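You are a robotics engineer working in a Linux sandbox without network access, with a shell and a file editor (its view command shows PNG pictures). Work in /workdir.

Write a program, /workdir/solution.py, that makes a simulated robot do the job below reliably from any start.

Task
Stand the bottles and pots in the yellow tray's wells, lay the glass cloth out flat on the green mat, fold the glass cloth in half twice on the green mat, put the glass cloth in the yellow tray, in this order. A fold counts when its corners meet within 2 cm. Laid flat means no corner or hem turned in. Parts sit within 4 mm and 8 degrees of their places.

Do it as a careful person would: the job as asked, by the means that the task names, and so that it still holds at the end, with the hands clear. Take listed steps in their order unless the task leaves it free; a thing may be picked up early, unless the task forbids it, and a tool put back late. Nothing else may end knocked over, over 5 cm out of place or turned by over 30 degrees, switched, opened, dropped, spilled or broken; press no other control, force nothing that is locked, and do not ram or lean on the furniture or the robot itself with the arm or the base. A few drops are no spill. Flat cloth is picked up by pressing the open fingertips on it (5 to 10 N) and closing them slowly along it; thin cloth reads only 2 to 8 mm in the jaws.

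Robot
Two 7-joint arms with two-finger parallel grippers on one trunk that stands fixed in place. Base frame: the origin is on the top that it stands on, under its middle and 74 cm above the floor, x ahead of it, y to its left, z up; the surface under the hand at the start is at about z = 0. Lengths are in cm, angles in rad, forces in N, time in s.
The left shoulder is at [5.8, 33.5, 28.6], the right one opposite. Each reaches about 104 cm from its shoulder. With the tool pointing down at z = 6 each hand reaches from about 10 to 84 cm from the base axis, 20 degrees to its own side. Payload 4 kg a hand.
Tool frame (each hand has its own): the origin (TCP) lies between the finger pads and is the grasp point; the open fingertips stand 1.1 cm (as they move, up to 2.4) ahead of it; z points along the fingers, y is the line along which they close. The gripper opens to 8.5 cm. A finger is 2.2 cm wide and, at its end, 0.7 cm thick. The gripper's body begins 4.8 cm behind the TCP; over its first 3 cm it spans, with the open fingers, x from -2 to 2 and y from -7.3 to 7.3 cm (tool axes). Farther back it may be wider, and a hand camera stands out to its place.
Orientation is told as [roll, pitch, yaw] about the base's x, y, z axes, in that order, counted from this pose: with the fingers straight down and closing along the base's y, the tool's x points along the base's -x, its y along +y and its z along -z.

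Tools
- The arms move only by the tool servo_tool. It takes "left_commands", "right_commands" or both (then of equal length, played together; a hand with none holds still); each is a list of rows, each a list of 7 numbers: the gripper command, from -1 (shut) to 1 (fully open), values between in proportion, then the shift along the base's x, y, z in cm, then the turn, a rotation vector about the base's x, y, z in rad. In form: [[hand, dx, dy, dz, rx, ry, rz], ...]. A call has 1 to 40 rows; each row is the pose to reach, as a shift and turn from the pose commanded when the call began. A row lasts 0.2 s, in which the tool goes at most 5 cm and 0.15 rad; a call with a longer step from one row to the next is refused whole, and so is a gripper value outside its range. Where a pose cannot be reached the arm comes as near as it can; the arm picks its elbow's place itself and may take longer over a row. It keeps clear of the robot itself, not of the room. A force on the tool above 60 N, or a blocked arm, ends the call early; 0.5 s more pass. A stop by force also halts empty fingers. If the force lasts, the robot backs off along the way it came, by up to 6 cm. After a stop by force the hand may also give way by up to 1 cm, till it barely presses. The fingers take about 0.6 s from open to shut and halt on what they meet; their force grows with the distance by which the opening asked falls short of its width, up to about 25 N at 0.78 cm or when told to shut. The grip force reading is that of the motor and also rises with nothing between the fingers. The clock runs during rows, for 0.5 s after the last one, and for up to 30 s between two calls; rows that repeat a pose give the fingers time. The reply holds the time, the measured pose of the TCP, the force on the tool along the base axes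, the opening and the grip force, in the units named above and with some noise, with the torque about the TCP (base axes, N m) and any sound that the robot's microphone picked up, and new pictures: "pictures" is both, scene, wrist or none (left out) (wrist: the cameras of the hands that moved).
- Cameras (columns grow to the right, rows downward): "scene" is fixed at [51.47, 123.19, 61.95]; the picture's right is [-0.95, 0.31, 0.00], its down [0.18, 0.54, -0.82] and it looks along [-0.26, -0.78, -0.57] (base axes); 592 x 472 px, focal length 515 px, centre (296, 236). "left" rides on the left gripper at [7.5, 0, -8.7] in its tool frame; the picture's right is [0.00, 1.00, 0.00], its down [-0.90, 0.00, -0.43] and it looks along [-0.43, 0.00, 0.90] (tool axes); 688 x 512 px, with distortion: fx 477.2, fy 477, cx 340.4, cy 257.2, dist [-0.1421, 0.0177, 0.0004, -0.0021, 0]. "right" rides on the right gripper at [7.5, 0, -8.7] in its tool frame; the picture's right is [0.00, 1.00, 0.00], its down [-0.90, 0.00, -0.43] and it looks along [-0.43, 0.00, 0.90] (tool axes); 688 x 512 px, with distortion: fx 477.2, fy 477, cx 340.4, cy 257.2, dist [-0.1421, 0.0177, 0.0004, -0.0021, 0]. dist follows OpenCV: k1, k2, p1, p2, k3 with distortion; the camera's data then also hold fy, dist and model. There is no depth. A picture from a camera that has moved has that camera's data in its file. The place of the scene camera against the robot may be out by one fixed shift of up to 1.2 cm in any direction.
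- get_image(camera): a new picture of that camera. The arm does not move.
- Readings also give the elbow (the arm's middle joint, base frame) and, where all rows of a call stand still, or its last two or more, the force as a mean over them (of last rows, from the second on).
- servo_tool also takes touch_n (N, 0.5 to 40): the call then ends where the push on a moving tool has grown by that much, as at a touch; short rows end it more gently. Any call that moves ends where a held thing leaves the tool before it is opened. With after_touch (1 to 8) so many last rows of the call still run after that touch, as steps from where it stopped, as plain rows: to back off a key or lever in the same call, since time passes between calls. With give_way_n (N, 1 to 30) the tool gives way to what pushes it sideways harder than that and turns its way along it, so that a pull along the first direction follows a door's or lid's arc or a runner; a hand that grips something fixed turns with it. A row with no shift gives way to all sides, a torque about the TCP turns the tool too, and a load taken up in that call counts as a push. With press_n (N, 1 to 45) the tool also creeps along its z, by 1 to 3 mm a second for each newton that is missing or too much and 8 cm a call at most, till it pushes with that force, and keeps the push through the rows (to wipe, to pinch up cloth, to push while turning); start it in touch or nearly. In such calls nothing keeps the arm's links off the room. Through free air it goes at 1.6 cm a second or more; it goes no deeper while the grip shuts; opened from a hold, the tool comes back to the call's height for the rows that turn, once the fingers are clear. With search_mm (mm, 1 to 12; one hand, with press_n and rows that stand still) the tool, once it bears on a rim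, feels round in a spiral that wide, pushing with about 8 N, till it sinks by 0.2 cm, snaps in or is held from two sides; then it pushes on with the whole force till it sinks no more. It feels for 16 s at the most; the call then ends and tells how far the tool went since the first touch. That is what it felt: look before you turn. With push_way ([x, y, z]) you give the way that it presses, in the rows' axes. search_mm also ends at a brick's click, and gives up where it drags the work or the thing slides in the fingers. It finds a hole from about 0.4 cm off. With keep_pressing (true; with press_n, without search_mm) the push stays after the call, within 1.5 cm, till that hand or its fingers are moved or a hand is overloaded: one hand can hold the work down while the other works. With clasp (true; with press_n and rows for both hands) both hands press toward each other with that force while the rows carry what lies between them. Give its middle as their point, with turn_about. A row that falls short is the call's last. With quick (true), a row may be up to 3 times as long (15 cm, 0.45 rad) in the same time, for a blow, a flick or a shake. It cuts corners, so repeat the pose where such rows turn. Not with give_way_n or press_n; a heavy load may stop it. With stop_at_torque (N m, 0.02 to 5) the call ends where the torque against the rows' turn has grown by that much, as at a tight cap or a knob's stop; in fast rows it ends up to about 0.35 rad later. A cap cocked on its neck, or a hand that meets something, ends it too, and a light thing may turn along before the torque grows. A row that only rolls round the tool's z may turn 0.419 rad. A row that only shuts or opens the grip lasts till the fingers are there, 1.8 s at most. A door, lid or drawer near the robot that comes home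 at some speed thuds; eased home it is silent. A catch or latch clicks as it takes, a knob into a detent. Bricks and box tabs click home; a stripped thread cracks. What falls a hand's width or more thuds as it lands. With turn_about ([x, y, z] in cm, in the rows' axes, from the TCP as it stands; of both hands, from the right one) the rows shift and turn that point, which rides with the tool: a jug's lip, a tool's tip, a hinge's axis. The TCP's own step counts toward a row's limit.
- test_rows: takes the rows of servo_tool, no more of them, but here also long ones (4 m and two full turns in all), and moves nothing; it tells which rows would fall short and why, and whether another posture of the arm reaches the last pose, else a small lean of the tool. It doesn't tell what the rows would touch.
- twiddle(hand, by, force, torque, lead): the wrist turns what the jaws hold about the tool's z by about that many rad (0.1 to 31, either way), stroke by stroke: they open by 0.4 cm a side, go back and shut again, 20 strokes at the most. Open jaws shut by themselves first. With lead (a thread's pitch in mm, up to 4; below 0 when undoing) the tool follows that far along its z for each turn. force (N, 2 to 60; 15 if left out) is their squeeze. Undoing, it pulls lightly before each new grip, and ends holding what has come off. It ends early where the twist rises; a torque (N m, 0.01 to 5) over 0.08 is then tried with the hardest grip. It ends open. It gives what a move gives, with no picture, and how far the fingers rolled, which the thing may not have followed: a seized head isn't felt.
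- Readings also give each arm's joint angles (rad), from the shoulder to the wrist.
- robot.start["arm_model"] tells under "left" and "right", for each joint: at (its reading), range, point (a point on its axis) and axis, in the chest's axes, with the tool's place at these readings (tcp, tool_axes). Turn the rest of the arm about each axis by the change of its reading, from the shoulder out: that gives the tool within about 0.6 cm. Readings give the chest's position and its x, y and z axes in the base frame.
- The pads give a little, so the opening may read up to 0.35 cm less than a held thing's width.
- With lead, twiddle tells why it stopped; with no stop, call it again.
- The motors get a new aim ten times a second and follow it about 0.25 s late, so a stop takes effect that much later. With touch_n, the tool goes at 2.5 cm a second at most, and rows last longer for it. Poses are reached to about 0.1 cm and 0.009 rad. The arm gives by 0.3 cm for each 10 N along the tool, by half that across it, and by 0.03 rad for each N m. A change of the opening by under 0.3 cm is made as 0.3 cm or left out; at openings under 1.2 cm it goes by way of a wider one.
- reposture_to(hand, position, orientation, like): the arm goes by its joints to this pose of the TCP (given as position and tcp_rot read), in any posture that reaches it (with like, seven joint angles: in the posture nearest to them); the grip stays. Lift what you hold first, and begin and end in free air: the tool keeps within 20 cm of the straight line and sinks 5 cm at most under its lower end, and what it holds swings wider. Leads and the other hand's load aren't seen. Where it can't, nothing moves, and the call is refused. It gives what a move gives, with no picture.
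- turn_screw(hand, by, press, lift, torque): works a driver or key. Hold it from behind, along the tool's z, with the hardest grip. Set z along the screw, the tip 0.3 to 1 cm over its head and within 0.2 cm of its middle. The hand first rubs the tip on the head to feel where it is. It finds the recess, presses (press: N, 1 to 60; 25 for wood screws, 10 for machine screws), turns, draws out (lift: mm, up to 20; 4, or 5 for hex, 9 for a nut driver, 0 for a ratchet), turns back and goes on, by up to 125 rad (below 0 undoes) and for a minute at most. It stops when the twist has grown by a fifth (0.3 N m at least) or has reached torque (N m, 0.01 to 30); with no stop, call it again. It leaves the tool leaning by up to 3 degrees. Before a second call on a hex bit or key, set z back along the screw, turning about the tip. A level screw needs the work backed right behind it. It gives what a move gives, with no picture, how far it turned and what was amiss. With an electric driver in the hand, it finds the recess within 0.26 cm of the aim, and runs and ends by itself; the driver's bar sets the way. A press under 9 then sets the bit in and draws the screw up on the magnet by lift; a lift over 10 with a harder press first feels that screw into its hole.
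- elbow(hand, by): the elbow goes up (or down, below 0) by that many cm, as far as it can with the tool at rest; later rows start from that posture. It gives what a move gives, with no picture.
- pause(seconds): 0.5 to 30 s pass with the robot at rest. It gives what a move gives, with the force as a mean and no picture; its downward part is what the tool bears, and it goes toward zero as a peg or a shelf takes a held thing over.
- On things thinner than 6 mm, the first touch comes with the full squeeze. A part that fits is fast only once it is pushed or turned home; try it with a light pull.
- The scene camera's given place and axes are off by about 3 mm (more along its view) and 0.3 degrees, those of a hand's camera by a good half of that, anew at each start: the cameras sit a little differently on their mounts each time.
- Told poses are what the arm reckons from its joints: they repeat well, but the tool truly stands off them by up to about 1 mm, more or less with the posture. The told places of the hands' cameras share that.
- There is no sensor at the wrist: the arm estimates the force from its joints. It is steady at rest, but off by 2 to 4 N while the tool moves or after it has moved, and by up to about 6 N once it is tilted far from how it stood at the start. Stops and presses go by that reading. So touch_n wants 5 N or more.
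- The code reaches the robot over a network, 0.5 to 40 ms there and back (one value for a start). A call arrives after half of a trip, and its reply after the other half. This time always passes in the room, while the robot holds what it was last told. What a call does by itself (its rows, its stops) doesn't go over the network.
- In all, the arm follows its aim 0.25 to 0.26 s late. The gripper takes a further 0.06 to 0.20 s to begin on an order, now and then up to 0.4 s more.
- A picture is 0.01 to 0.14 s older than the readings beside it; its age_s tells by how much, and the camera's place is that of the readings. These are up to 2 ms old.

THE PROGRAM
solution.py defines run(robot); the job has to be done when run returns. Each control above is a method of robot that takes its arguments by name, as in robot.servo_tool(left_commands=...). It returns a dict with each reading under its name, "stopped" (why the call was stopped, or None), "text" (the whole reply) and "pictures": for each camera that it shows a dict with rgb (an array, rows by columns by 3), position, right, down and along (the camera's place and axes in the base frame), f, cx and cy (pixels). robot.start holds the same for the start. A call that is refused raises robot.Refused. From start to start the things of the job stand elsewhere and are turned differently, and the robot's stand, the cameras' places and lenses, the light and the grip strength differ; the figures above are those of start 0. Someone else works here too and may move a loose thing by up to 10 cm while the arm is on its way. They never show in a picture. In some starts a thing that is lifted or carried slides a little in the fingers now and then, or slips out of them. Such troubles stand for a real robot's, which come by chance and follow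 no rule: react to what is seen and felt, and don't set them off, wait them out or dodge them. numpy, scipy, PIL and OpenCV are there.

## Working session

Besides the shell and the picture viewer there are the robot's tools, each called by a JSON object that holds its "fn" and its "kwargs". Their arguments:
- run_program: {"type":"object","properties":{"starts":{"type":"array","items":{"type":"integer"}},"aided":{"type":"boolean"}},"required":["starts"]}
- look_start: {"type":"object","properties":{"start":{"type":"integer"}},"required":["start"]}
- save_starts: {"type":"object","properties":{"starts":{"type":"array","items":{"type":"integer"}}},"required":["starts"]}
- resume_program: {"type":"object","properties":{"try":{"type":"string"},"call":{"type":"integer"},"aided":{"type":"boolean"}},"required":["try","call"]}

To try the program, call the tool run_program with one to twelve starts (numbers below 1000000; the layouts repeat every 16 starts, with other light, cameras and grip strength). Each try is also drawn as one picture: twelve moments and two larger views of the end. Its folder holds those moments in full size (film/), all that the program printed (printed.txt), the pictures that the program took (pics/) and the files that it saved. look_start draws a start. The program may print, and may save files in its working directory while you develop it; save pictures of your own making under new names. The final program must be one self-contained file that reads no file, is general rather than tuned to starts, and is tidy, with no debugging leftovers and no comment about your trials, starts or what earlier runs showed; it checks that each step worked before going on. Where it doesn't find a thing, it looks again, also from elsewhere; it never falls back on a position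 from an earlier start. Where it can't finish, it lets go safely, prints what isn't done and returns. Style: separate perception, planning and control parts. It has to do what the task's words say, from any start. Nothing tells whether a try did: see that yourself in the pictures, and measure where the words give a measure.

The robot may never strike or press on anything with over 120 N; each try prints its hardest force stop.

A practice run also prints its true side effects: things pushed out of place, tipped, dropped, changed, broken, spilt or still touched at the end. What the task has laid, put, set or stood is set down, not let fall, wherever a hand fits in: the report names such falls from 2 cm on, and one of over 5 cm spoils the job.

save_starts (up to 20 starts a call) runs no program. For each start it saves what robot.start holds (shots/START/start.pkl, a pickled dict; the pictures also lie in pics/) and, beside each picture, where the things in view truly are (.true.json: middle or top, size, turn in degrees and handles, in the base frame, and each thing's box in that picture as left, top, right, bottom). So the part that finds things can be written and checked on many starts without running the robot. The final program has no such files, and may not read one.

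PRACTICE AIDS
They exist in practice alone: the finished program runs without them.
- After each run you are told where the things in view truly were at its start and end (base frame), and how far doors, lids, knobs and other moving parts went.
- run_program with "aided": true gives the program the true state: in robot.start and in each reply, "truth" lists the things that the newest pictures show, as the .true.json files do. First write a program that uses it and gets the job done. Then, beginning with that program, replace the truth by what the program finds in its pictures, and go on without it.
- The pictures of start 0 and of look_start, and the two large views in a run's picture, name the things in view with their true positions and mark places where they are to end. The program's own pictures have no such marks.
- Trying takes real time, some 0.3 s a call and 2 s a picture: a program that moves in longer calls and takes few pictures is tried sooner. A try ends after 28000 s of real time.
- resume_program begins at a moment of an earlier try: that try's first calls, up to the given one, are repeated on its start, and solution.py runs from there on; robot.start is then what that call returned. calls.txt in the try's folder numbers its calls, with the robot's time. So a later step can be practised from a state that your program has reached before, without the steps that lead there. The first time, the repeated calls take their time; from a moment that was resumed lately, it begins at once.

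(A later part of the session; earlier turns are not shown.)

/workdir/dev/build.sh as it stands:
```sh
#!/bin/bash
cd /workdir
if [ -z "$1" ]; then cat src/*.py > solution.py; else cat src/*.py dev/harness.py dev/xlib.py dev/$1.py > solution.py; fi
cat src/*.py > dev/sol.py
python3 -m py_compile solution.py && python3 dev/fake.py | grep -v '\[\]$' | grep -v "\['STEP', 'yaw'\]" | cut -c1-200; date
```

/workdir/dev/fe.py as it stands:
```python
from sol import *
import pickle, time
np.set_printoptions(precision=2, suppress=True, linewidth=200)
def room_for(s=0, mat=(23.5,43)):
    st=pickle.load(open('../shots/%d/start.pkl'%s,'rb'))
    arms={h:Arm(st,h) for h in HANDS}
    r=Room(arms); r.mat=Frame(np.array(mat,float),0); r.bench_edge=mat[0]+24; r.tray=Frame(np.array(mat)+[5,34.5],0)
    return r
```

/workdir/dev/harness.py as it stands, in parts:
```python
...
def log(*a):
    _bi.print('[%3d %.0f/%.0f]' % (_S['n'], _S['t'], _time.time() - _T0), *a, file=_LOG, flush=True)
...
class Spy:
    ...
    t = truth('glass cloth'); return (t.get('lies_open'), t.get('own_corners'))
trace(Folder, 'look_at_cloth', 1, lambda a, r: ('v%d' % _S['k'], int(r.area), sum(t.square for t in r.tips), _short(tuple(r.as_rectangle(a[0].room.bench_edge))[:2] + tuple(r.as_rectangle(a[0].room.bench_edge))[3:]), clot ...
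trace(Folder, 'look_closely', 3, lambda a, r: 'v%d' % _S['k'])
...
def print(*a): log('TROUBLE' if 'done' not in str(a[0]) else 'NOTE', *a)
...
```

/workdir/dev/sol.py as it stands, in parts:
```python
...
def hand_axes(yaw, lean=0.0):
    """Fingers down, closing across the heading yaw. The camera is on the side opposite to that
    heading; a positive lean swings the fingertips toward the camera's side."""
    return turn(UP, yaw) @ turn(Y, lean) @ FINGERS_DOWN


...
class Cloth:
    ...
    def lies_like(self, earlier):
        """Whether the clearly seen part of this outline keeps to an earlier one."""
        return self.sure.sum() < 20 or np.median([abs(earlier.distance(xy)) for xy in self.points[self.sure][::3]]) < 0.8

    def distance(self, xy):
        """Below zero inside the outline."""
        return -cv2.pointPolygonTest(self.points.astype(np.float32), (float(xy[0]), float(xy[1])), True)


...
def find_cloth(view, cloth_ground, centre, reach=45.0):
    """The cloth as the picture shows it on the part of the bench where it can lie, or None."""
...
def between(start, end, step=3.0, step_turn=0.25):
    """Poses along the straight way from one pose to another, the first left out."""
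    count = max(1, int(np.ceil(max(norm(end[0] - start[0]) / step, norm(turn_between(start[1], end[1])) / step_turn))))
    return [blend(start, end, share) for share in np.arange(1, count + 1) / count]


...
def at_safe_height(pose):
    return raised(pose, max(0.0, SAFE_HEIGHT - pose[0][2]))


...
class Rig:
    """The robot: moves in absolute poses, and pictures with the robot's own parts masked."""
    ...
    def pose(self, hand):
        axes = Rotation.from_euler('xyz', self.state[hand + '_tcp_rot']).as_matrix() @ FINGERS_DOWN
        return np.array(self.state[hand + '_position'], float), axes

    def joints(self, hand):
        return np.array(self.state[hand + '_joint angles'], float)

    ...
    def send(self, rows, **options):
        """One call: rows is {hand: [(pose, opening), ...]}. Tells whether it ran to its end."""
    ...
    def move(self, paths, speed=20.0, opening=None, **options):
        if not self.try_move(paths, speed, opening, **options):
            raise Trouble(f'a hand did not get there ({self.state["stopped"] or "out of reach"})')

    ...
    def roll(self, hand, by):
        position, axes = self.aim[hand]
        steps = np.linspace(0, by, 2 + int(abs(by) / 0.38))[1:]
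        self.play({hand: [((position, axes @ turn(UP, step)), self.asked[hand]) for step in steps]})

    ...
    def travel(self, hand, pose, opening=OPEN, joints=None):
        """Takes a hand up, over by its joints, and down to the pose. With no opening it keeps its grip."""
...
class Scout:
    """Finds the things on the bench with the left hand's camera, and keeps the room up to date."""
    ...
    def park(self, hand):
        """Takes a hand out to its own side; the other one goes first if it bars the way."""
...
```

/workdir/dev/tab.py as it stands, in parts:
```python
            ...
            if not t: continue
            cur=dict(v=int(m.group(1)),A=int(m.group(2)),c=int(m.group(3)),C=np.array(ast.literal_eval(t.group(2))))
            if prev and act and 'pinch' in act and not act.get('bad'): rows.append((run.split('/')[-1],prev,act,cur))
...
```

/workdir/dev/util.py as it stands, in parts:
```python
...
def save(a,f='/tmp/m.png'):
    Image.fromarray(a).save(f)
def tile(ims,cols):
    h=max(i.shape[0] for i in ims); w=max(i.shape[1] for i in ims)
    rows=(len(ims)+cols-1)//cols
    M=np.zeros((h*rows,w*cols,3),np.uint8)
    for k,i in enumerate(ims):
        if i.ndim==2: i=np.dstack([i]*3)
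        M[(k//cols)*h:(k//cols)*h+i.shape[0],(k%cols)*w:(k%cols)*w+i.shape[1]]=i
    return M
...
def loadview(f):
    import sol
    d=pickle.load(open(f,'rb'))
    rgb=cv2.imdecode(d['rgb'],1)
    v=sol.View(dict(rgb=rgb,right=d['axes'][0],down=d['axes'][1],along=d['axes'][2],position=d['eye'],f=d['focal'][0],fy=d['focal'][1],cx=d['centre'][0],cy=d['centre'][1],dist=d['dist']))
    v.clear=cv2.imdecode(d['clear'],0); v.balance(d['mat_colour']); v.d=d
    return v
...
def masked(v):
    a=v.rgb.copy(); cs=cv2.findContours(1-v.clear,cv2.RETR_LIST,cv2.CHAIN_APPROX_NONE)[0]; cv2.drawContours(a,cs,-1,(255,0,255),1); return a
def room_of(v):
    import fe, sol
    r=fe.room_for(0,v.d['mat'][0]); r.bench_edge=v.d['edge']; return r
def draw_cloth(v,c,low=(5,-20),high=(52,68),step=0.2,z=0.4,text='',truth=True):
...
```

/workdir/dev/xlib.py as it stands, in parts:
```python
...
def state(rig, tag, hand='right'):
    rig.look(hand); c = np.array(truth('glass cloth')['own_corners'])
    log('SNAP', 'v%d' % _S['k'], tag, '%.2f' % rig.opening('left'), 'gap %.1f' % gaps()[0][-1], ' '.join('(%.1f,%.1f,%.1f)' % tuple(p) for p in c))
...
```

```bash
cd /workdir/dev; grep look_at_cloth ../runs/054_start0/log.txt | head -2; sed -i "s/m=re.search(r\"'v(\\\\d+)', (\\\\d+), (\\\\d+)\",b)/m=re.search(r\"'v(\\\\d+)', (\\\\d+), \",b)/" lg2.py tab.py mkset.py; grep -n "m=re.search" lg2.py tab.py mkset.py | cut -c1-120; sed -i 's/,c=int(m.group(3))//' tab.py; sed -i 's/sum(t.square for t in r.tips)/int(sum(t.square for t in r.tips))/' harness.py; python3 lg2.py '054*'
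```

```text
[119 235/349] look_at_cloth () -> cloth ('v25', 265, np.int64(0), '(F([33.31  5.45] -0.424), [20.   14.16], 2.96, [2.3  1.38 4.26 1.83])', (0.27, [[25.6, 0.7, 0.9], [28.2, 13.8, 0.1], [24.0, 10.5, 3.4], [41.3, -0.9, 0.1]]))
[142 290/479] look_at_cloth () -> cloth ('v28', 439, np.int64(2), '(F([25.68  7.81] 0.287), [20.56 24.2 ], 5.43, [0.26 1.22 7.65 0.32])', (0.45, [[21.5, 20.2, 0.1], [21.4, 18.5, 0.2], [41.1, 6.4, 0.1], [17.8, -1.8, 0.3]]))
lg2.py:14:            m=re.search(r"'v(\d+)', (\d+), ",b); t=re.search(r"\((\d[\d.]*), (\[\[.*\]\])\)",b)
tab.py:11:            m=re.search(r"'v(\d+)', (\d+), ",b); t=re.search(r"\((\d[\d.]*), (\[\[.*\]\])\)",b)
mkset.py:12:            m=re.search(r"'v(\d+)', (\d+), ",b); t=re.search(r"\((\d[\d.]*), (\[\[.*\]\])\)",b)
054_start0 T226 | v25 A265 pair(2/3) r-0.9>h0 p80/56 | v28 A439 pair(3/2) r3.7>h-1 p17/59 | v31 A915 hem(3/3) r2.2>M0 p35/21 | v35 A928 x2 hem(3/3) r4.6>h2 p24/21 <stopped in row 2 (left hand): the arm was block> <stopped in row 2 (left hand): the arm was block> <stopped in row 2 (left hand): the arm was block> !the hands were held up with the cloth | v39 A334 x1 single(1) r-1.6>h-1 p24 | v41 A439 hem(5/5) r6.4>h2 p45/53 | v44 A563 pair(3/3) r3.3>h1 p28/49 | v47 A672 pair(2/7) r2.3>h2 p63/63 | v50 A650 pair(3/3) r3.5>h0 p77/21 | v53 A943 31.0x31.2 m2.4 b4/18/4/34 F0 x1 hem(3/3) r4.2>h2 p24/21 | v56 A966 hem(3/3) r5.3>M0 p21/21 | v59 A957 31.0x31.3 m1.9 b21/10/3/27 F0 iron(17,28) | v61 A959 31.0x31.5 m2.2 b3/11/2/32 F0 iron(38,27) | v63 A980 31.3x31.4 m1.5 b2/6/3/21 F0 x1 hem(3/3) r6.9>h2 p21/21 <stopped in row 37 (left hand): the arm was bloc> <stopped in row 3 (left hand): the arm was block> <stopped in row 2 (left hand): the arm was block> !the hands were held up with the cloth | v67 A251 x1 pair(diag 4/2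) r1.4>h2 p38/28 | v70 A416 pair(diag 3/3) r3.5>h0 p21/21 | v73 A392 pair(diag 3/4) r-0.7>h2 p17/73 | v76 A363 pair(diag 5/3) r2.3>h0 p45/21 | v79 A405 pair(1/2) r0.1>h2 p53/53 | v82 A356 pair(3/3) r3.6>h2 p53/24 | v85 A391 pair(diag 3/3) r2.3>h0 p45/38 | v88 A437 pair(2/4) r1.1>h2 p24/28 not done:
054_start1 !the resin bottle did not find its well !the pigment pot is no longer where it stoo T300 | v34 A249 pair(4/3) r1.3>h0 p20/23 | v37 A445 pair(3/3) r4.5>h1 p27/23 | v40 A708 pair(3/2) r-0.0>h0 p31/35 | v43 A571 pair(4/2) r4.0>h0 p62/23 | v46 A610 pair(2/2) r4.1>h1 p31/35 | v49 A632 pair(3/2) r1.3>h0 p105/27 | v52 A743 pair(3/4) r2.8>h1 p23/27 | v55 A794 pair(3/2) r3.0>h0 p16/20 | v58 A820 hem(3/2) r4.6>M0 p23/23 | v61 A822 x2 pair(3/4) r3.8>h2 p23/20 | v64 A846 hem(4/3) r5.2>M0 p20/20 | v67 A947 31.3x30.6 m1.5 b14/14/4/21 F0 iron(17,23) | v69 A961 31.4x31.1 m1.5 b-1/16/3/21 F0 iron(38,22) | v71 A907 31.7x31.3 m1.0 b-1/9/1/14 F0 hem(3/2) r4.6>M0 p20/20 | v74 A979 31.4x31.6 m1.3 b19/18/3/5 F0 iron(17,24) | v76 A988 31.5x31.6 m1.6 b-2/19/3/6 F0 iron(39,24) <slip> | v78 A980 31.4x31.4 m1.6 b-1/23/2/6 F0 hem(3/3) r6.8>M0 p20/20 | v81 A972 31.3x31.6 m2.3 b3/17/2/31 F0 iron(40,24) | v83 A919 31.7x31.5 m1.2 b0/11/0/16 F0 hem(3/3) r4.3>M0 p23/20 | v86 A991 31.5x31.7 m1.4 b-0/18/2/8 F0 iron(40,25) | v88 A1004 31.0x31.9 m1.3 b1/18/-1/8 F0 iron(43,21) | v90 A983 30.4x31.7 m1.1 b-0/14/2/8 hem(3/3) r6.9>M0 p23/20 not done:
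054_start2 T233 | v25 A325 pair(3/7) r0.4>h0 !the cloth is no longer where it lay | v27 A319 single(1) r-2.8>h-1 p65 | v29 A549 pair(2/3) r4.6>h2 p25/21 | v32 A780 hem(3/3) r6.1>M0 p21/15 | v36 A820 hem(3/2) r6.1>M0 p15/29 | v40 A886 31.2x28.7 m2.5 b4/28/8/1 x1 hem(3/3) r6.7>M0 p21/25 | v43 A990 31.4x31.6 m0.7 b9/0/6/5 F0 iron(16,27) | v45 A996 31.4x31.8 m0.7 b8/-0/6/5 F0 crease r0.0>M0 p21/21 | v48 A498 15.7x31.8 m0.4 b4/1/6/3 F1 g1.7 slide | v50 A451 31.7x15.7 m0.4 b2/1/1/6 F1 g1.7 edge[0.21,0.21] | v51 A251 15.8x16.0 m0.2 b2/2/1/4 F2 g1.6 slide | v54 A205 15.8x16.0 m0.3 b2/1/1/4 F2 g1.6 edge[0.8] | v56 A245 15.8x15.6 m0.2 b2/1/3/2 F2 g1.6 done
054_start3 T206 | v25 A290 pair(3/1) r0.8>h0 p33/18 | v28 A682 pair(4/3) r0.4>h-1 REF !the right arm found no way | v29 A644 pair(3/4) r4.6>h2 p11/22 p22 | v32 A969 pair(4/4) r3.2>h-1 p18/18 | v35 A943 31.1x30.5 m1.6 b23/0/14/1 F0 hem(3/2) r2.8>M0 p18/18 | v39 A964 31.2x31.4 m1.8 b25/2/9/13 F0 iron(15,28) | v41 A982 31.6x31.6 m0.9 b12/3/7/6 F0 iron(13,28) <stopped in row 13 (right hand): the force on th> <None right hand out of reach, approached as far> | v43 A968 31.6x31.4 m0.6 b8/3/9/6 F0 x2 hem(3/3) r6.8>h2 p0/18 p7 LOST7/18 !the cloth is not in the fingers | v46 A974 31.5x31.4 m0.7 b10/1/5/6 F0 x3 hem(3/2) r3.5>M0 p18/22 | v49 A981 31.5x31.5 m1.9 b12/2/4/24 F0 iron(17,26) | v51 A990 31.5x31.5 m0.8 b10/0/4/8 F0 iron(16,48) | v53 A997 31.6x31.6 m0.8 b10/-1/6/1 F0 crease r0.0>M0 p18/18 | v56 A509 16.0x31.9 m0.3 b5/0/3/4 F1 g1.2 slide | v58 A462 31.7x16.0 m0.2 b4/1/1/3 F1 g1.8 slide | v60 A459 31.7x15.9 m0.2 b4/2/1/3 F1 g2.0 edge[0.22,0.18] | v61 A261 15.9x16.4 m0.3 b4/3/4/5 F2 g4.2 slide | v64 A216 15.8x16.5 m0.4 b3/2/2/5 F2 g4.2 edge[0.85] <None left hand out of reach, approached as far > | v66 A245 16.0x15.4 m0.5 b2/2/2/7 F2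 g4.1 !the hands find no way to slide the cloth | v68 A245 15.9x15.5 m0.6 b2/2/3/7 F2 g4.1 !the hands find no way to slide the cloth | v70 A244 15.9x15.4 m0.5 b3/1/2/6 F2 g4.1 !the hands find no way to slide the cloth | v72 A245 15.9x15.4 m0.5 b2/2/3/6 F2 g4.1 !the hands find no way to slide the cloth | v74 A244 15.9x15.4 m0.5 b2/1/2/7 F2 g4.1 !the hands find no way to slide the cloth not done:
054_start4 T239 | v25 A409 single(3) r-1.6>h-1 p24 | v27 A433 pair(5/1) r3.3>h2 p36/28 | v30 A656 pair(1/3) r2.8>h-1 p56/32 | v33 A711 23.7x30.1 m1.4 b4/15/7/17 pair(3/6) r4.9>h1 p44/28 | v36 A736 23.6x31.6 m1.4 b10/20/3/14 pair(5/6) r4.0>h2 p28/20 | v39 A716 23.1x31.5 m1.6 b6/21/9/17 pair(4/3) r2.6>h0 p24/16 | v42 A968 31.3x31.4 m2.5 b9/0/2/37 hem(3/3) r4.6>M0 p64/20 | v45 A990 31.6x31.8 m2.3 b33/4/12/1 F0 iron(18,29) | v48 A984 31.4x31.7 m2.1 b30/3/12/1 F0 x1 hem(3/3) r6.6>h2 p16/20 <stopped in row 37 (left hand): the arm was bloc> <stopped in row 2 (left hand): the arm was block> <stopped in row 2 (left hand): the arm was block> !the hands were held up with the cloth | v52 A328 x1 pair(diag 6/2) r3.4>h1 p0/56 p0 LOST0/56 !the cloth is not in the fingers | v55 A344 pair(diag 3/3) r1.2>h2 p20/0 p4 LOST20/4 !the cloth is not in the fingers | v58 A371 12.9x31.3 m1.2 b6/6/12/34 hem(3/3) r5.9>h2 p20/52 | v61 A533 pair(3/3) r2.9>h2 p20/64 | v64 A550 pair(diag 3/2) r1.7>h0 p80/28 | v67 A552 pair(diag 3/3) r3.4>h-1 p68/68 | v70 A557 pair(3/4) r2.6>h-1 p20/68 | v73 A606 pair(diag 11/5) r2.1>h0 p28/20 | v76 A583 pair(10/1) r3.7>h0 p76/20 | v79 A567 pair(diag 3/1) r3.7>h2 p20/20 | v82 A844 hem(2/2) r2.9>M0 p20/20 | v85 A861 27.4x31.5 m1.5 b16/2/17/-4 x1 hem(3/2) r3.8>h2 p16/20 <stopped in row 38 (left hand): the arm was bloc> <stopped in row 2 (left hand): the arm was block> <stopped in row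 2 (left hand): the arm was block> !the hands were held up with the cloth | v89 A350 x2 pair(3/4) r0.2>h2 p20/24 not done:
054_start5 T196 | v24 A279 pair(3/3) r1.6>h0 p70/38 <stopped in row 6 (left hand): the arm was block> | v27 A572 x1 hem(3/3) r6.3>h1 p19/16 | v30 A932 31.1x30.4 m1.7 b6/-6/9/2 hem(2/3) r6.8>M0 p19/19 | v33 A883 31.4x28.2 m2.4 b9/15/12/-0 x1 hem(3/3) r4.4>M0 p19/19 | v36 A967 31.1x31.4 m1.4 b17/3/8/-3 F0 iron(16,23) | v38 A980 31.4x31.5 m0.8 b3/4/10/-1 F0 iron(37,44) | v40 A984 31.5x31.5 m0.3 b4/3/2/-1 F0 crease r0.0>M0 p19/19 | v43 A507 15.9x31.9 m0.3 b4/4/2/2 F1 g1.4 slide | v45 A461 31.7x15.9 m0.3 b2/1/3/2 F1 g1.4 slide | v47 A457 31.7x15.9 m0.3 b2/1/3/2 F1 g1.4 edge[0.19,0.26] | v48 A258 15.8x16.3 m0.4 b3/4/6/3 F2 g2.1 slide !the cloth is no longer where it lay | v51 A258 15.8x16.4 m0.5 b2/3/7/3 F2 g2.1 slide !the cloth is no longer where it lay | v54 A258 15.8x16.4 m0.5 b2/3/7/4 F2 g2.1 slide !the cloth is no longer where it lay | v57 A258 15.8x16.4 m0.5 b2/3/7/3 F2 g2.1 slide !the cloth is no longer where it lay | v60 A258 15.8x16.4 m0.5 b2/3/7/3 F2 g2.1 slide !the cloth is no longer where it lay | v63 A258 15.8x16.4 m0.5 b2/3/7/3 F2 g2.1 slide !the cloth is no longer where it lay | v66 A257 15.8x16.4 m0.5 b2/3/7/4 F2 g2.1 slide !the cloth is no longer where it lay | v69 A258 15.8x16.4 m0.5 b2/3/7/3 F2 g2.1 slide !the cloth is no longer where it lay | v72 A257 15.8x16.4 m0.4 b2/3/7/3 F2 g2.1 slide !the cloth is no longer where it lay | v75 A258 15.8x16.4 m0.5 b2/3/7/3 F2 g2.1 slide !the cloth is no longer where it lay | v78 A258 15.8x16.4 m0.5 b2/3/7/3 F2 g2.1 slide !the cloth is no longer where it lay | v81 A257 15.8x16.4 m0.5 b2/3/7/3 F2 g2.1 slide !the cloth is no longer where it lay not done:
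054_start6 T200 | v24 A331 pair(3/9) r-1.3>h0 p0/24 p20 | v27 A557 pair(3/3) r5.3>h-1 p20/40 | v30 A716 pair(3/3) r3.9>h2 p20/20 | v33 A943 hem(3/3) r6.9>M0 p20/24 <slip> | v36 A979 31.2x31.6 m1.2 b15/0/10/-1 F0 iron(16,28) | v38 A988 31.4x31.6 m0.6 b5/1/8/-0 F0 iron(39,49) | v40 A993 31.4x31.6 m0.4 b5/0/2/-0 F0 crease r0.0>M0 p24/24 | v43 A503 15.9x31.8 m0.4 b6/2/2/4 F1 g0.7 slide | v45 A455 31.7x15.8 m0.4 b1/1/4/6 F1 g1.3 slide | v47 A454 31.7x15.8 m0.4 b1/1/3/6 F1 g1.3 edge[0.28,0.2] | v48 A254 15.7x16.2 m0.5 b2/2/3/7 F2 g0.7 slide | v51 A209 15.8x16.2 m0.5 b2/3/6/6 F2 g0.8 edge[0.6] | v53 A244 15.9x15.3 m0.3 b4/3/4/4 F2 g1.0 done
054_start7 T205 | v24 A261 pair(diag 2/2) r1.8>h2 p41/20 | v27 A608 pair(3/7) r3.0>h0 p32/52 | v30 A720 hem(3/3) r6.6>M0 p20/36 | v33 A983 31.1x31.6 m0.9 b11/2/7/0 F0 iron(16,27) | v36 A978 31.4x31.5 m0.6 b6/2/8/0 F0 x2 hem(3/3) r5.6>M0 p20/20 | v39 A986 31.2x31.6 m0.8 b3/2/6/12 F0 iron(16,49) | v41 A999 31.5x31.7 m0.4 b4/2/6/2 F0 crease r0.0>M0 p20/28 | v44 A506 15.9x31.8 m0.3 b4/3/4/1 F1 g0.5 slide | v46 A451 31.7x15.8 m0.3 b3/1/2/5 F1 g0.5 edge[0.2,0.24] | v47 A262 16.1x16.4 m0.4 b7/5/3/5 F2 g1.1 slide | v50 A216 15.8x16.4 m0.4 b6/4/2/3 F2 g1.3 edge[0.6] | v52 A248 16.0x15.6 m0.3 b4/4/4/4 F2 g1.0 done
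054_start8 !the gel coat pot is no longer where it sto T219 | v27 A254 pair(diag 3/2) r1.1>h2 p3/25 p15 | v30 A324 pair(7/3) r-0.8>h0 p25/31 | v33 A535 pair(9/2) r0.7>h1 p31/19 | v36 A739 pair(1/3) r4.9>h2 p19/25 | v39 A944 30.8x31.2 m2.0 b7/16/28/-1 F0 hem(3/3) r6.8>M0 p15/25 | v42 A987 31.4x31.6 m0.9 b11/8/13/2 F0 iron(17,22) | v44 A993 31.5x31.7 m0.9 b3/6/12/4 F0 iron(40,44) | v46 A996 31.6x31.5 m0.6 b4/9/4/4 F0 iron(40,22) | v48 A996 31.6x31.6 m0.4 b4/-1/6/4 F0 crease r0.0>M0 p19/19 | v51 A511 16.0x32.1 m0.9 b6/3/8/12 F1 g1.4 slide | v53 A459 31.7x15.9 m0.8 b11/2/2/9 F1 g1.4 slide | v55 A457 31.7x15.9 m0.8 b11/1/3/9 F1 g1.5 edge[0.19,0.19] | v56 A264 16.1x16.5 m0.7 b10/4/5/10 F2 g3.0 slide !the cloth is no longer where it lay | v59 A264 16.1x16.5 m0.7 b10/4/6/10 F2 g3.0 slide !the cloth is no longer where it lay | v62 A264 16.1x16.5 m0.7 b10/4/6/10 F2 g3.0 slide !the cloth is no longer where it lay | v65 A264 16.1x16.5 m0.7 b10/4/6/10 F2 g3.0 slide !the cloth is no longer where it lay | v68 A264 16.1x16.5 m0.7 b10/4/6/9 F2 g3.0 slide !the cloth is no longer where it lay | v71 A264 16.1x16.5 m0.8 b10/3/6/10 F2 g3.0 slide !the cloth is no longer where it lay | v74 A264 16.1x16.5 m0.7 b10/4/6/9 F2 g3.0 slide !the cloth is no longer where it lay | v77 A264 16.1x16.5 m0.8 b10/4/6/9 F2 g3.0 slide !the cloth is no longer where it lay | v80 A264 16.1x16.5 m0.7 b10/4/6/10 F2 g3.0 slide !the cloth is no longer where it lay | v83 A264 16.1x16.5 m0.7 b10/4/6/9 F2 g3.0 slide !the cloth is no longer where it lay not done:
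054_start9 !the gel coat pot is no longer where it sto T222 | v27 A222 pair(3/3) r-1.4>h0 p41/20 | v30 A383 pair(5/3) r0.8>h-1 p64/20 | v33 A742 hem(3/3) r6.8>M0 p20/20 | v36 A976 31.2x31.4 m1.8 b22/0/5/1 F0 iron(17,27) <slip> | v38 A982 31.3x31.4 m0.4 b2/2/4/3 F0 crease r0.0>M0 p20/20 | v41 A503 15.9x31.6 m0.3 b4/2/3/3 F1 g1.2 slide <slip> | v43 A452 31.7x15.8 m0.3 b2/1/1/4 F1 g1.3 edge[0.2,0.2] | v44 A256 16.0x16.1 m0.2 b2/3/3/4 F2 g0.9 slide | v47 A206 15.8x16.1 m0.2 b2/2/2/4 F2 g1.1 edge[0.99] | v49 A241 15.7x15.4 m0.3 b4/1/3/4 F2 g1.0 done
054_start10 T204 | v24 A235 pair(2/3) r2.4>h1 p83/26 | v27 A272 pair(3/3) r2.8>h2 p32/19 | v30 A580 hem(3/3) r6.0>M0 p19/19 | v34 A954 30.9x31.3 m1.9 b7/2/7/26 F0 iron(13,48) | v36 A980 31.4x31.6 m0.5 b7/4/5/0 F0 crease r0.0>M0 p19/26 | v39 A507 15.9x32.0 m0.3 b2/3/4/2 F1 g0.5 slide | v41 A458 31.7x15.8 m0.2 b2/4/0/4 F1 g0.5 slide | v43 A445 31.7x15.8 m0.2 b4/2/2/2 F1 g0.6 slide | v45 A450 31.7x15.8 m0.2 b3/1/3/3 F1 g0.7 edge[0.19,0.19] | v46 A255 15.9x16.1 m0.2 b3/4/2/2 F2 g1.0 slide !the cloth is no longer where it lay | v49 A255 15.9x16.1 m0.2 b3/3/2/2 F2 g1.0 slide !the cloth is no longer where it lay | v52 A255 15.9x16.1 m0.2 b3/3/2/2 F2 g1.0 slide !the cloth is no longer where it lay | v55 A255 15.9x16.1 m0.2 b3/3/2/2 F2 g1.0 slide !the cloth is no longer where it lay | v58 A255 15.9x16.1 m0.2 b3/3/2/2 F2 g1.0 slide !the cloth is no longer where it lay | v61 A255 15.9x16.1 m0.2 b3/3/2/2 F2 g1.0 slide !the cloth is no longer where it lay | v64 A255 15.9x16.1 m0.2 b3/3/2/2 F2 g1.0 slide !the cloth is no longer where it lay | v67 A255 15.9x16.1 m0.2 b3/3/2/2 F2 g1.0 slide !the cloth is no longer where it lay | v70 A255 15.9x16.1 m0.2 b3/3/2/2 F2 g1.0 slide !the cloth is no longer where it lay | v73 A255 15.9x16.1 m0.2 b3/3/2/2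 F2 g1.0 slide !the cloth is no longer where it lay | v76 A255 15.9x16.1 m0.2 b3/3/2/2 F2 g1.0 slide !the cloth is no longer where it lay | v79 A255 15.9x16.1 m0.2 b3/3/2/2 F2 g1.0 slide !the cloth is no longer where it lay | v82 A255 15.9x16.1 m0.2 b3/3/2/2 F2 g1.0 slide !the cloth is no longer where it lay not done:
054_start11 !the gel coat pot is no longer where it sto T248 | v30 A322 single(23) r-1.7>h-1 !the cloth is no longer where it lay | v32 A246 pair(3/2) r0.2>h2 <stopped in row 3 (left hand): the force on the > p21/47 | v35 A573 single(3) r-1.4>h1 p21 | v37 A407 pair(3/4) r3.4>h2 p21/31 | v40 A803 hem(3/3) r6.6>M0 p21/23 | v43 A983 31.2x31.7 m1.3 b15/0/9/-0 F0 iron(17,26) | v45 A987 31.2x31.7 m0.8 b10/0/7/-0 F0 crease r0.0>M0 p23/23 | v48 A504 15.8x31.8 m0.4 b6/2/2/1 F1 g1.2 slide | v50 A454 31.7x15.8 m0.3 b3/1/2/5 F1 g2.2 edge[0.21,0.21] | v51 A255 15.9x16.1 m0.4 b3/4/1/6 F2 g1.6 slide | v54 A209 15.8x16.1 m0.4 b3/3/2/5 F2 g1.6 edge[0.47] | v56 A250 15.9x15.8 m0.3 b5/4/4/3 F2 g1.3 done
```

```bash
cd /workdir/dev; cat > d1.py <<'E'
from util import *
from fe import *
ims=[]
for run,k0,k in (('054_start5',48,50),('054_start8',56,58),('054_start10',46,48),('054_start9',44,46)):
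    v0=loadview('../runs/%s/v%03d.pkl'%(run,k0)); room=room_of(v0); m=np.array(v0.d['truth']['glass cloth']['centre'][:2]); c0=find_cloth(v0,room.cloth_ground,m)
    v=loadview('../runs/%s/v%03d.pkl'%(run,k)); c=find_cloth(v,room.cloth_ground,c0.centre,12.0)
    print(run,v.d['hand'],c is not None and (c.area,c.distance(c0.centre),c.sure.sum(),c.lies_like(c0)))
    ims.append(np.hstack([cv2.resize(masked(v),(323,240)),draw_cloth(v,c,c0.centre-12,c0.centre+12,0.1)[:240,:240]]))
save(tile(ims,2))
E
python3 d1.py; grep -A3 SLIDE ../runs/054_start10/log.txt | tail -6 | cut -c1-250; grep -B3 -A3 blocked ../runs/054_start0/log.txt ../runs/054_start4/log.txt ../runs/054_start5/log.txt -h | grep -v "look_\|folds_seen\|^--" | cut -c1-330
```

```text
054_start5 left (np.float64(249.73316846837304), -7.767591162355762, np.int64(274), np.True_)
054_start8 left (np.float64(257.4107158933389), -7.608040252296908, np.int64(282), np.True_)
054_start10 right (np.float64(237.88905717631783), -7.183004564659096, np.int64(255), np.True_)
054_start9 left (np.float64(247.730562052101), -7.799999237060547, np.int64(269), np.True_)
[478 1010/1423] look_at_cloth () -> cloth ('v82', 255, np.int64(4), '(F([21.61 32.88] 0.010), [15.87 16.09], 0.23, [0.31 0.32 0.24 0.25])', (0.27, [[13.9, 40.9, 0.4], [14.2, 40.2, 1.1], [14.1, 40.3, 0.5], [14.2, 40.6, 0.5]]))
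--
[480 1014/1430] SLIDE {'right': ('[21.61 32.88]', '(3.15, 0.00)', '[37.2  32.88  1.86]')}
[486 1030/1445] look_closely TROUBLE the cloth is no longer where it lay
[486 1030/1445] TROUBLE the cloth is no longer where it lay; looking again
[488 1032/1447] NOTE not done: spreading, folding and stowing the cloth; checking the wells once more
[200 435/754] PINCH [0.24, 0.21]
[203 446/782]   . servo_tool stopped in row 2 (left hand): the arm was blocked (upper arm on something outside); the command  [10.65, 18.45, 34.14] [9.91, -4.82, 33.96]
[204 446/784]   . servo_tool stopped in row 2 (left hand): the arm was blocked (upper arm on something outside); the command  [10.27, 18.5, 34.17] [9.34, -4.79, 34.06]
[205 447/786]   . servo_tool stopped in row 2 (left hand): the arm was blocked (upper arm on something outside); the command  [9.9, 18.49, 34.24] [8.87, -4.89, 34.05]
[207 450/792] TROUBLE the hands were held up with the cloth; looking again
[419 951/1826] PINCH [0.21, 0.21]
[421 960/1860]   . servo_tool stopped in row 37 (left hand): the arm was blocked (forearm on something outside); the commande  [11.65, 18.99, 34.07] [11.26, -4.95, 34.24]
[422 961/1864]   . servo_tool stopped in row 3 (left hand): the arm was blocked (forearm on something outside); the commanded  [10.99, 19.05, 34.04] [10.35, -5.03, 34.06]
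[423 962/1867]   . servo_tool stopped in row 2 (left hand): the arm was blocked (forearm on something outside); the commanded  [10.43, 19.16, 34.01] [9.54, -4.89, 34.09]
[425 964/1875] TROUBLE the hands were held up with the cloth; looking again
[309 689/1279] PINCH [0.16, 0.2]
[311 699/1303]   . servo_tool stopped in row 37 (left hand): the arm was blocked (upper arm on something outside); the comman  [12.22, 19.44, 34.1] [11.04, -4.17, 34.06]
[312 701/1307]   . servo_tool stopped in row 2 (left hand): the arm was blocked (upper arm on something outside); the command  [12.27, 19.43, 34.08] [10.28, -4.14, 34.03]
[313 702/1310]   . servo_tool stopped in row 2 (left hand): the arm was blocked (upper arm on something outside); the command  [10.97, 19.34, 34.06] [9.63, -4.2, 34.08]
[315 704/1318] TROUBLE the hands were held up with the cloth; looking again
[599 1343/2643] PINCH [0.16, 0.2]
[601 1352/2667]   . servo_tool stopped in row 38 (left hand): the arm was blocked (upper arm on something outside); the comman  [11.07, 18.36, 34.1] [9.78, -4.59, 33.98]
[602 1353/2669]   . servo_tool stopped in row 2 (left hand): the arm was blocked (upper arm on something outside); the command  [10.66, 18.49, 34.09] [9.22, -4.54, 34.1]
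[603 1354/2672]   . servo_tool stopped in row 2 (left hand): the arm was blocked (upper arm on something outside); the command  [10.42, 18.52, 34.09] [8.84, -4.58, 34.06]
[605 1357/2676] TROUBLE the hands were held up with the cloth; looking again
[122 223/387] PINCH [0.7, 0.38]
[125 239/470] LANDED [0.45, 0.19]
[133 257/493]   . servo_tool stopped in row 6 (left hand): the arm was blocked (forearm on something outside); the commanded  [14.92, 10.33, 19.97] [38.05, -44.94, 29.96]
[137 264/505] PICKUP hem False [array([14.06, -7.27]), array([38.34, -0.22])] None r6.3 4.4s
```

View /tmp/m.png

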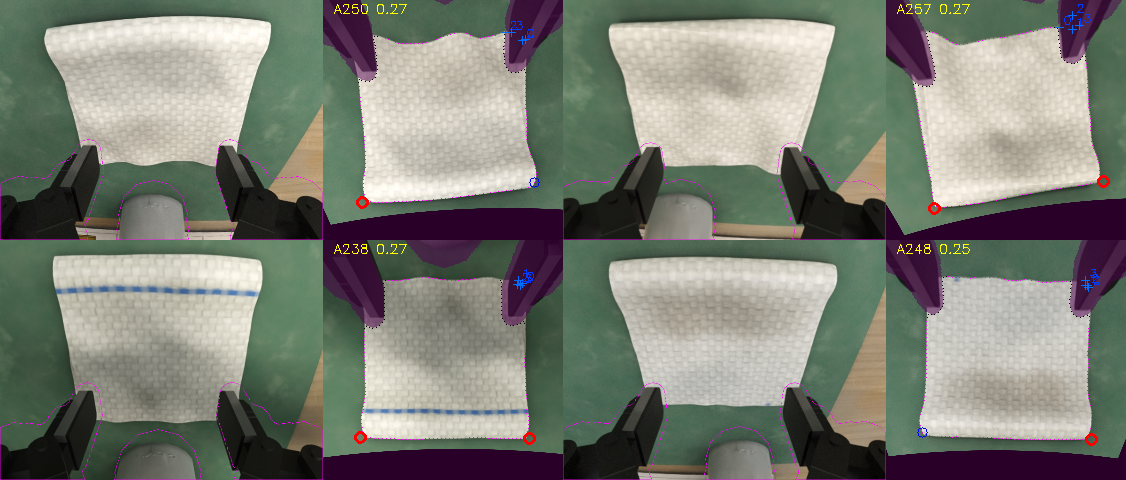

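```bash
cd /workdir/runs; ls 054_start0 | grep -v '^v' | head; ls 054_start0/film; grep -n "^20[1-7]\b" 054_start0/calls.txt | cut -c1-300; head -3 054_start0/calls.txt | cut -c1-200; sed -n '/^\[122 /,/^\[137 /p' 054_start5/log.txt | cut -c1-260;  grep "^1\(2[5-9]\|3[0-5]\)\b" 054_start5/calls.txt | cut -c1-300
```

```text
calls.txt
film
film.png
log.txt
pics
printed.txt
solution.py
00_0s.png
01_40s.png
02_91s.png
03_153s.png
04_240s.png
05_339s.png
06_476s.png
07_658s.png
08_867s.png
09_1074s.png
10_1255s.png
11_1416s.png
201:201 435.9 s servo_tool
202:202 444.6 s servo_tool
203:203 445.5 s servo_tool
204:204 446.4 s servo_tool
205:205 447.3 s servo_tool
206:206 448.9 s servo_tool
207:207 450.2 s servo_tool
1 2.2 s servo_tool
2 5.2 s reposture_to
3 8.2 s reposture_to
[122 223/387] PINCH [0.7, 0.38]
[125 239/470] LANDED [0.45, 0.19]
[133 257/493]   . servo_tool stopped in row 6 (left hand): the arm was blocked (forearm on something outside); the commanded  [14.92, 10.33, 19.97] [38.05, -44.94, 29.96]
[137 264/501] look_at_cloth () -> cloth ('v27', 572, np.int64(2), '(F([24.34  3.99] 0.208), [25.39 22.92], 2.88, [0.19 0.97 3.66 2.54])', (0.58, [[12.7, 5.4, 2.5], [33.2, 14.1, 2.1], [41.4, -1.2, 0.1], [11.6, -9.7, 0.1]]))
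125 239.1 s servo_tool
126 242.4 s servo_tool
127 243.8 s servo_tool
128 245.3 s servo_tool
129 246.6 s servo_tool
130 248.4 s servo_tool
131 252.5 s reposture_to
132 253.7 s servo_tool
133 256.8 s servo_tool
134 260.0 s reposture_to
135 263.0 s reposture_to
```

View /workdir/start0/pics/000_scene.png

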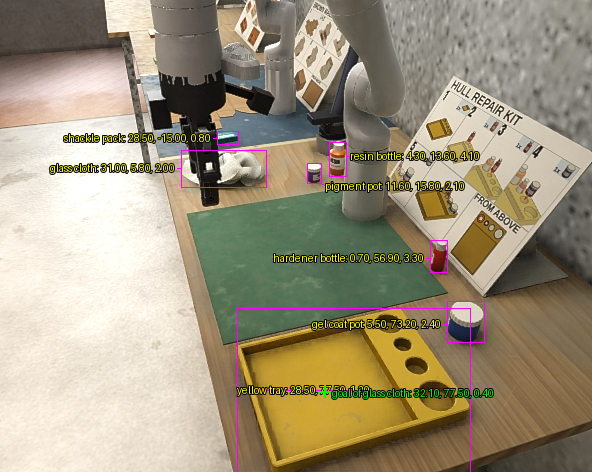

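```bash
cd /workdir; cat dev/xlib.py | head -30; cat > dev/x22.py <<'E'
def run(robot):
    spy = Spy(robot); scout = Scout(Rig(spy)); rig = scout.rig; data = []
    def note(tag, h):
        data.append((tag, h, rig.joints(h), rig.pose(h), rig.state[h + '_elbow'])); log(tag, h, rig.pose(h)[0], rig.joints(h), rig.state[h + '_elbow'])
    def go(h, keys, n, tag):
        poses = [(np.array(k[:3], float), hand_axes(k[3])) for k in keys]
        rig.travel(h, at_safe_height(poses[0]), 0.0); rig.move({h: poses[:1]}); note('start ' + tag, h)
        rows = [(p, 0.0) for a, b in zip(poses, poses[1:]) for p in between(a, b, 2.8, 0.13)]
        for i in range(0, len(rows), n):
            rig.send({h: rows[i:i + n]}); note(tag, h)
            if rig.state[h + '_elbow'][0] < -13: break
    def up(h):
        rig.state = spy.elbow(hand=h, by=30); log(rig.state['text'][:150]); note('elbow', h)
    try:
        scout.park('right')
        y0 = [np.pi * 0.75, -np.pi * 0.25, np.pi * 1.25, np.pi * 0.25][START % 4]
        path = [(43, 53, 8, y0), (35, 50, 22, y0), (32, 42, 34, y0), (24, 22, 34, y0), (12, 21, 34, y0), (25, 21, 20, y0), (45, 21, 8, y0)]
        go('left', path, 4, 'a'); up('left')
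        go('left', path[:4], 40, 'b'); up('left')
        rig.move({'left': [(np.array([12, 21, 34.]), hand_axes(y0))]}); note('c', 'left'); up('left')
        go('left', [(35, 15, 12, y0), (35, 15, 34, y0), (51, 18, 34, y0), (51, 18, 18, y0), (20, 12, 14, y0), (15, 10, 20, y0)], 5, 'd')
        j = rig.joints('left')[6]
        for k in range(4):
            rig.roll('left', -np.sign(j) * 0.7 * np.sign(rig.arms['left'].pivots[6] @ rig.arms['left'].tool[1][:, 2])); note('roll', 'left')
            if rig.state['left_elbow'][0] < -13: break
        up('left')
        scout.park('left')
        go('right', [(43, 22, 8, y0), (35, 18, 22, y0), (32, 10, 34, y0), (24, -8, 34, y0), (12, -8, 34, y0), (25, -8, 20, y0), (45, -8, 8, y0)], 5, 'e'); up('right')
    except Exception: log(_tb.format_exc())
    _pk.dump(data, open('data.pkl', 'wb'))
E
dev/build.sh x22
```

```text
def corners(rig, tag='', hand='left'):
    rig.look(hand)
    c = np.array(truth('glass cloth')['own_corners'])
    log('SNAP', 'v%d' % _S['k'], tag or '-', rig.opening(hand), ' '.join('(%.1f,%.1f,%.1f)' % tuple(p) for p in c))
    return c
def scene(rig, tag):
    cv2.imwrite('scene_%s.png' % tag, rig.robot.get_image(camera='scene')['pictures']['scene']['rgb'][..., ::-1])
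def do_cloth(folder, n, strict=False):
    if strict: folder.spread = lambda cloth: 1 / 0
    for k in range(n):
        try:
            if folder.advance(): log('DONE'); return
        except Trouble as e:
            log('TROUBLE', e)
    folder.look_at_cloth()
def variant(n, name='q'):
    import random
    try:
        p = '/workdir/dev/queue_' + name
        k = len(open(p).read()); open(p, 'a').write('x'); log('NOTE queue', k)
    except Exception as e:
        k = random.SystemRandom().randrange(n); log('NOTE random', k, e)
    return k % n
def side_camera(rig, xy=(36, 5), yaw=np.pi / 2, z=12):
    axes = np.column_stack([UP, np.cross(at(direction(yaw)), UP), at(direction(yaw))])
    rig.travel('right', (at(xy, z), axes))
def state(rig, tag, hand='right'):
    rig.look(hand); c = np.array(truth('glass cloth')['own_corners'])
    log('SNAP', 'v%d' % _S['k'], tag, '%.2f' % rig.opening('left'), 'gap %.1f' % gaps()[0][-1], ' '.join('(%.1f,%.1f,%.1f)' % tuple(p) for p in c))
def filmed(f, every):
unused: ['aimed', 'begin', 'both', 'do_cloth', 'drag', 'filmed', 'level_axes', 'rel', 'scene', 'shake', 'side_camera', 'slerp', 'swivel', 'tb', 'tips_at', 'variant', 'watcher']
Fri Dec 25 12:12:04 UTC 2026
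```

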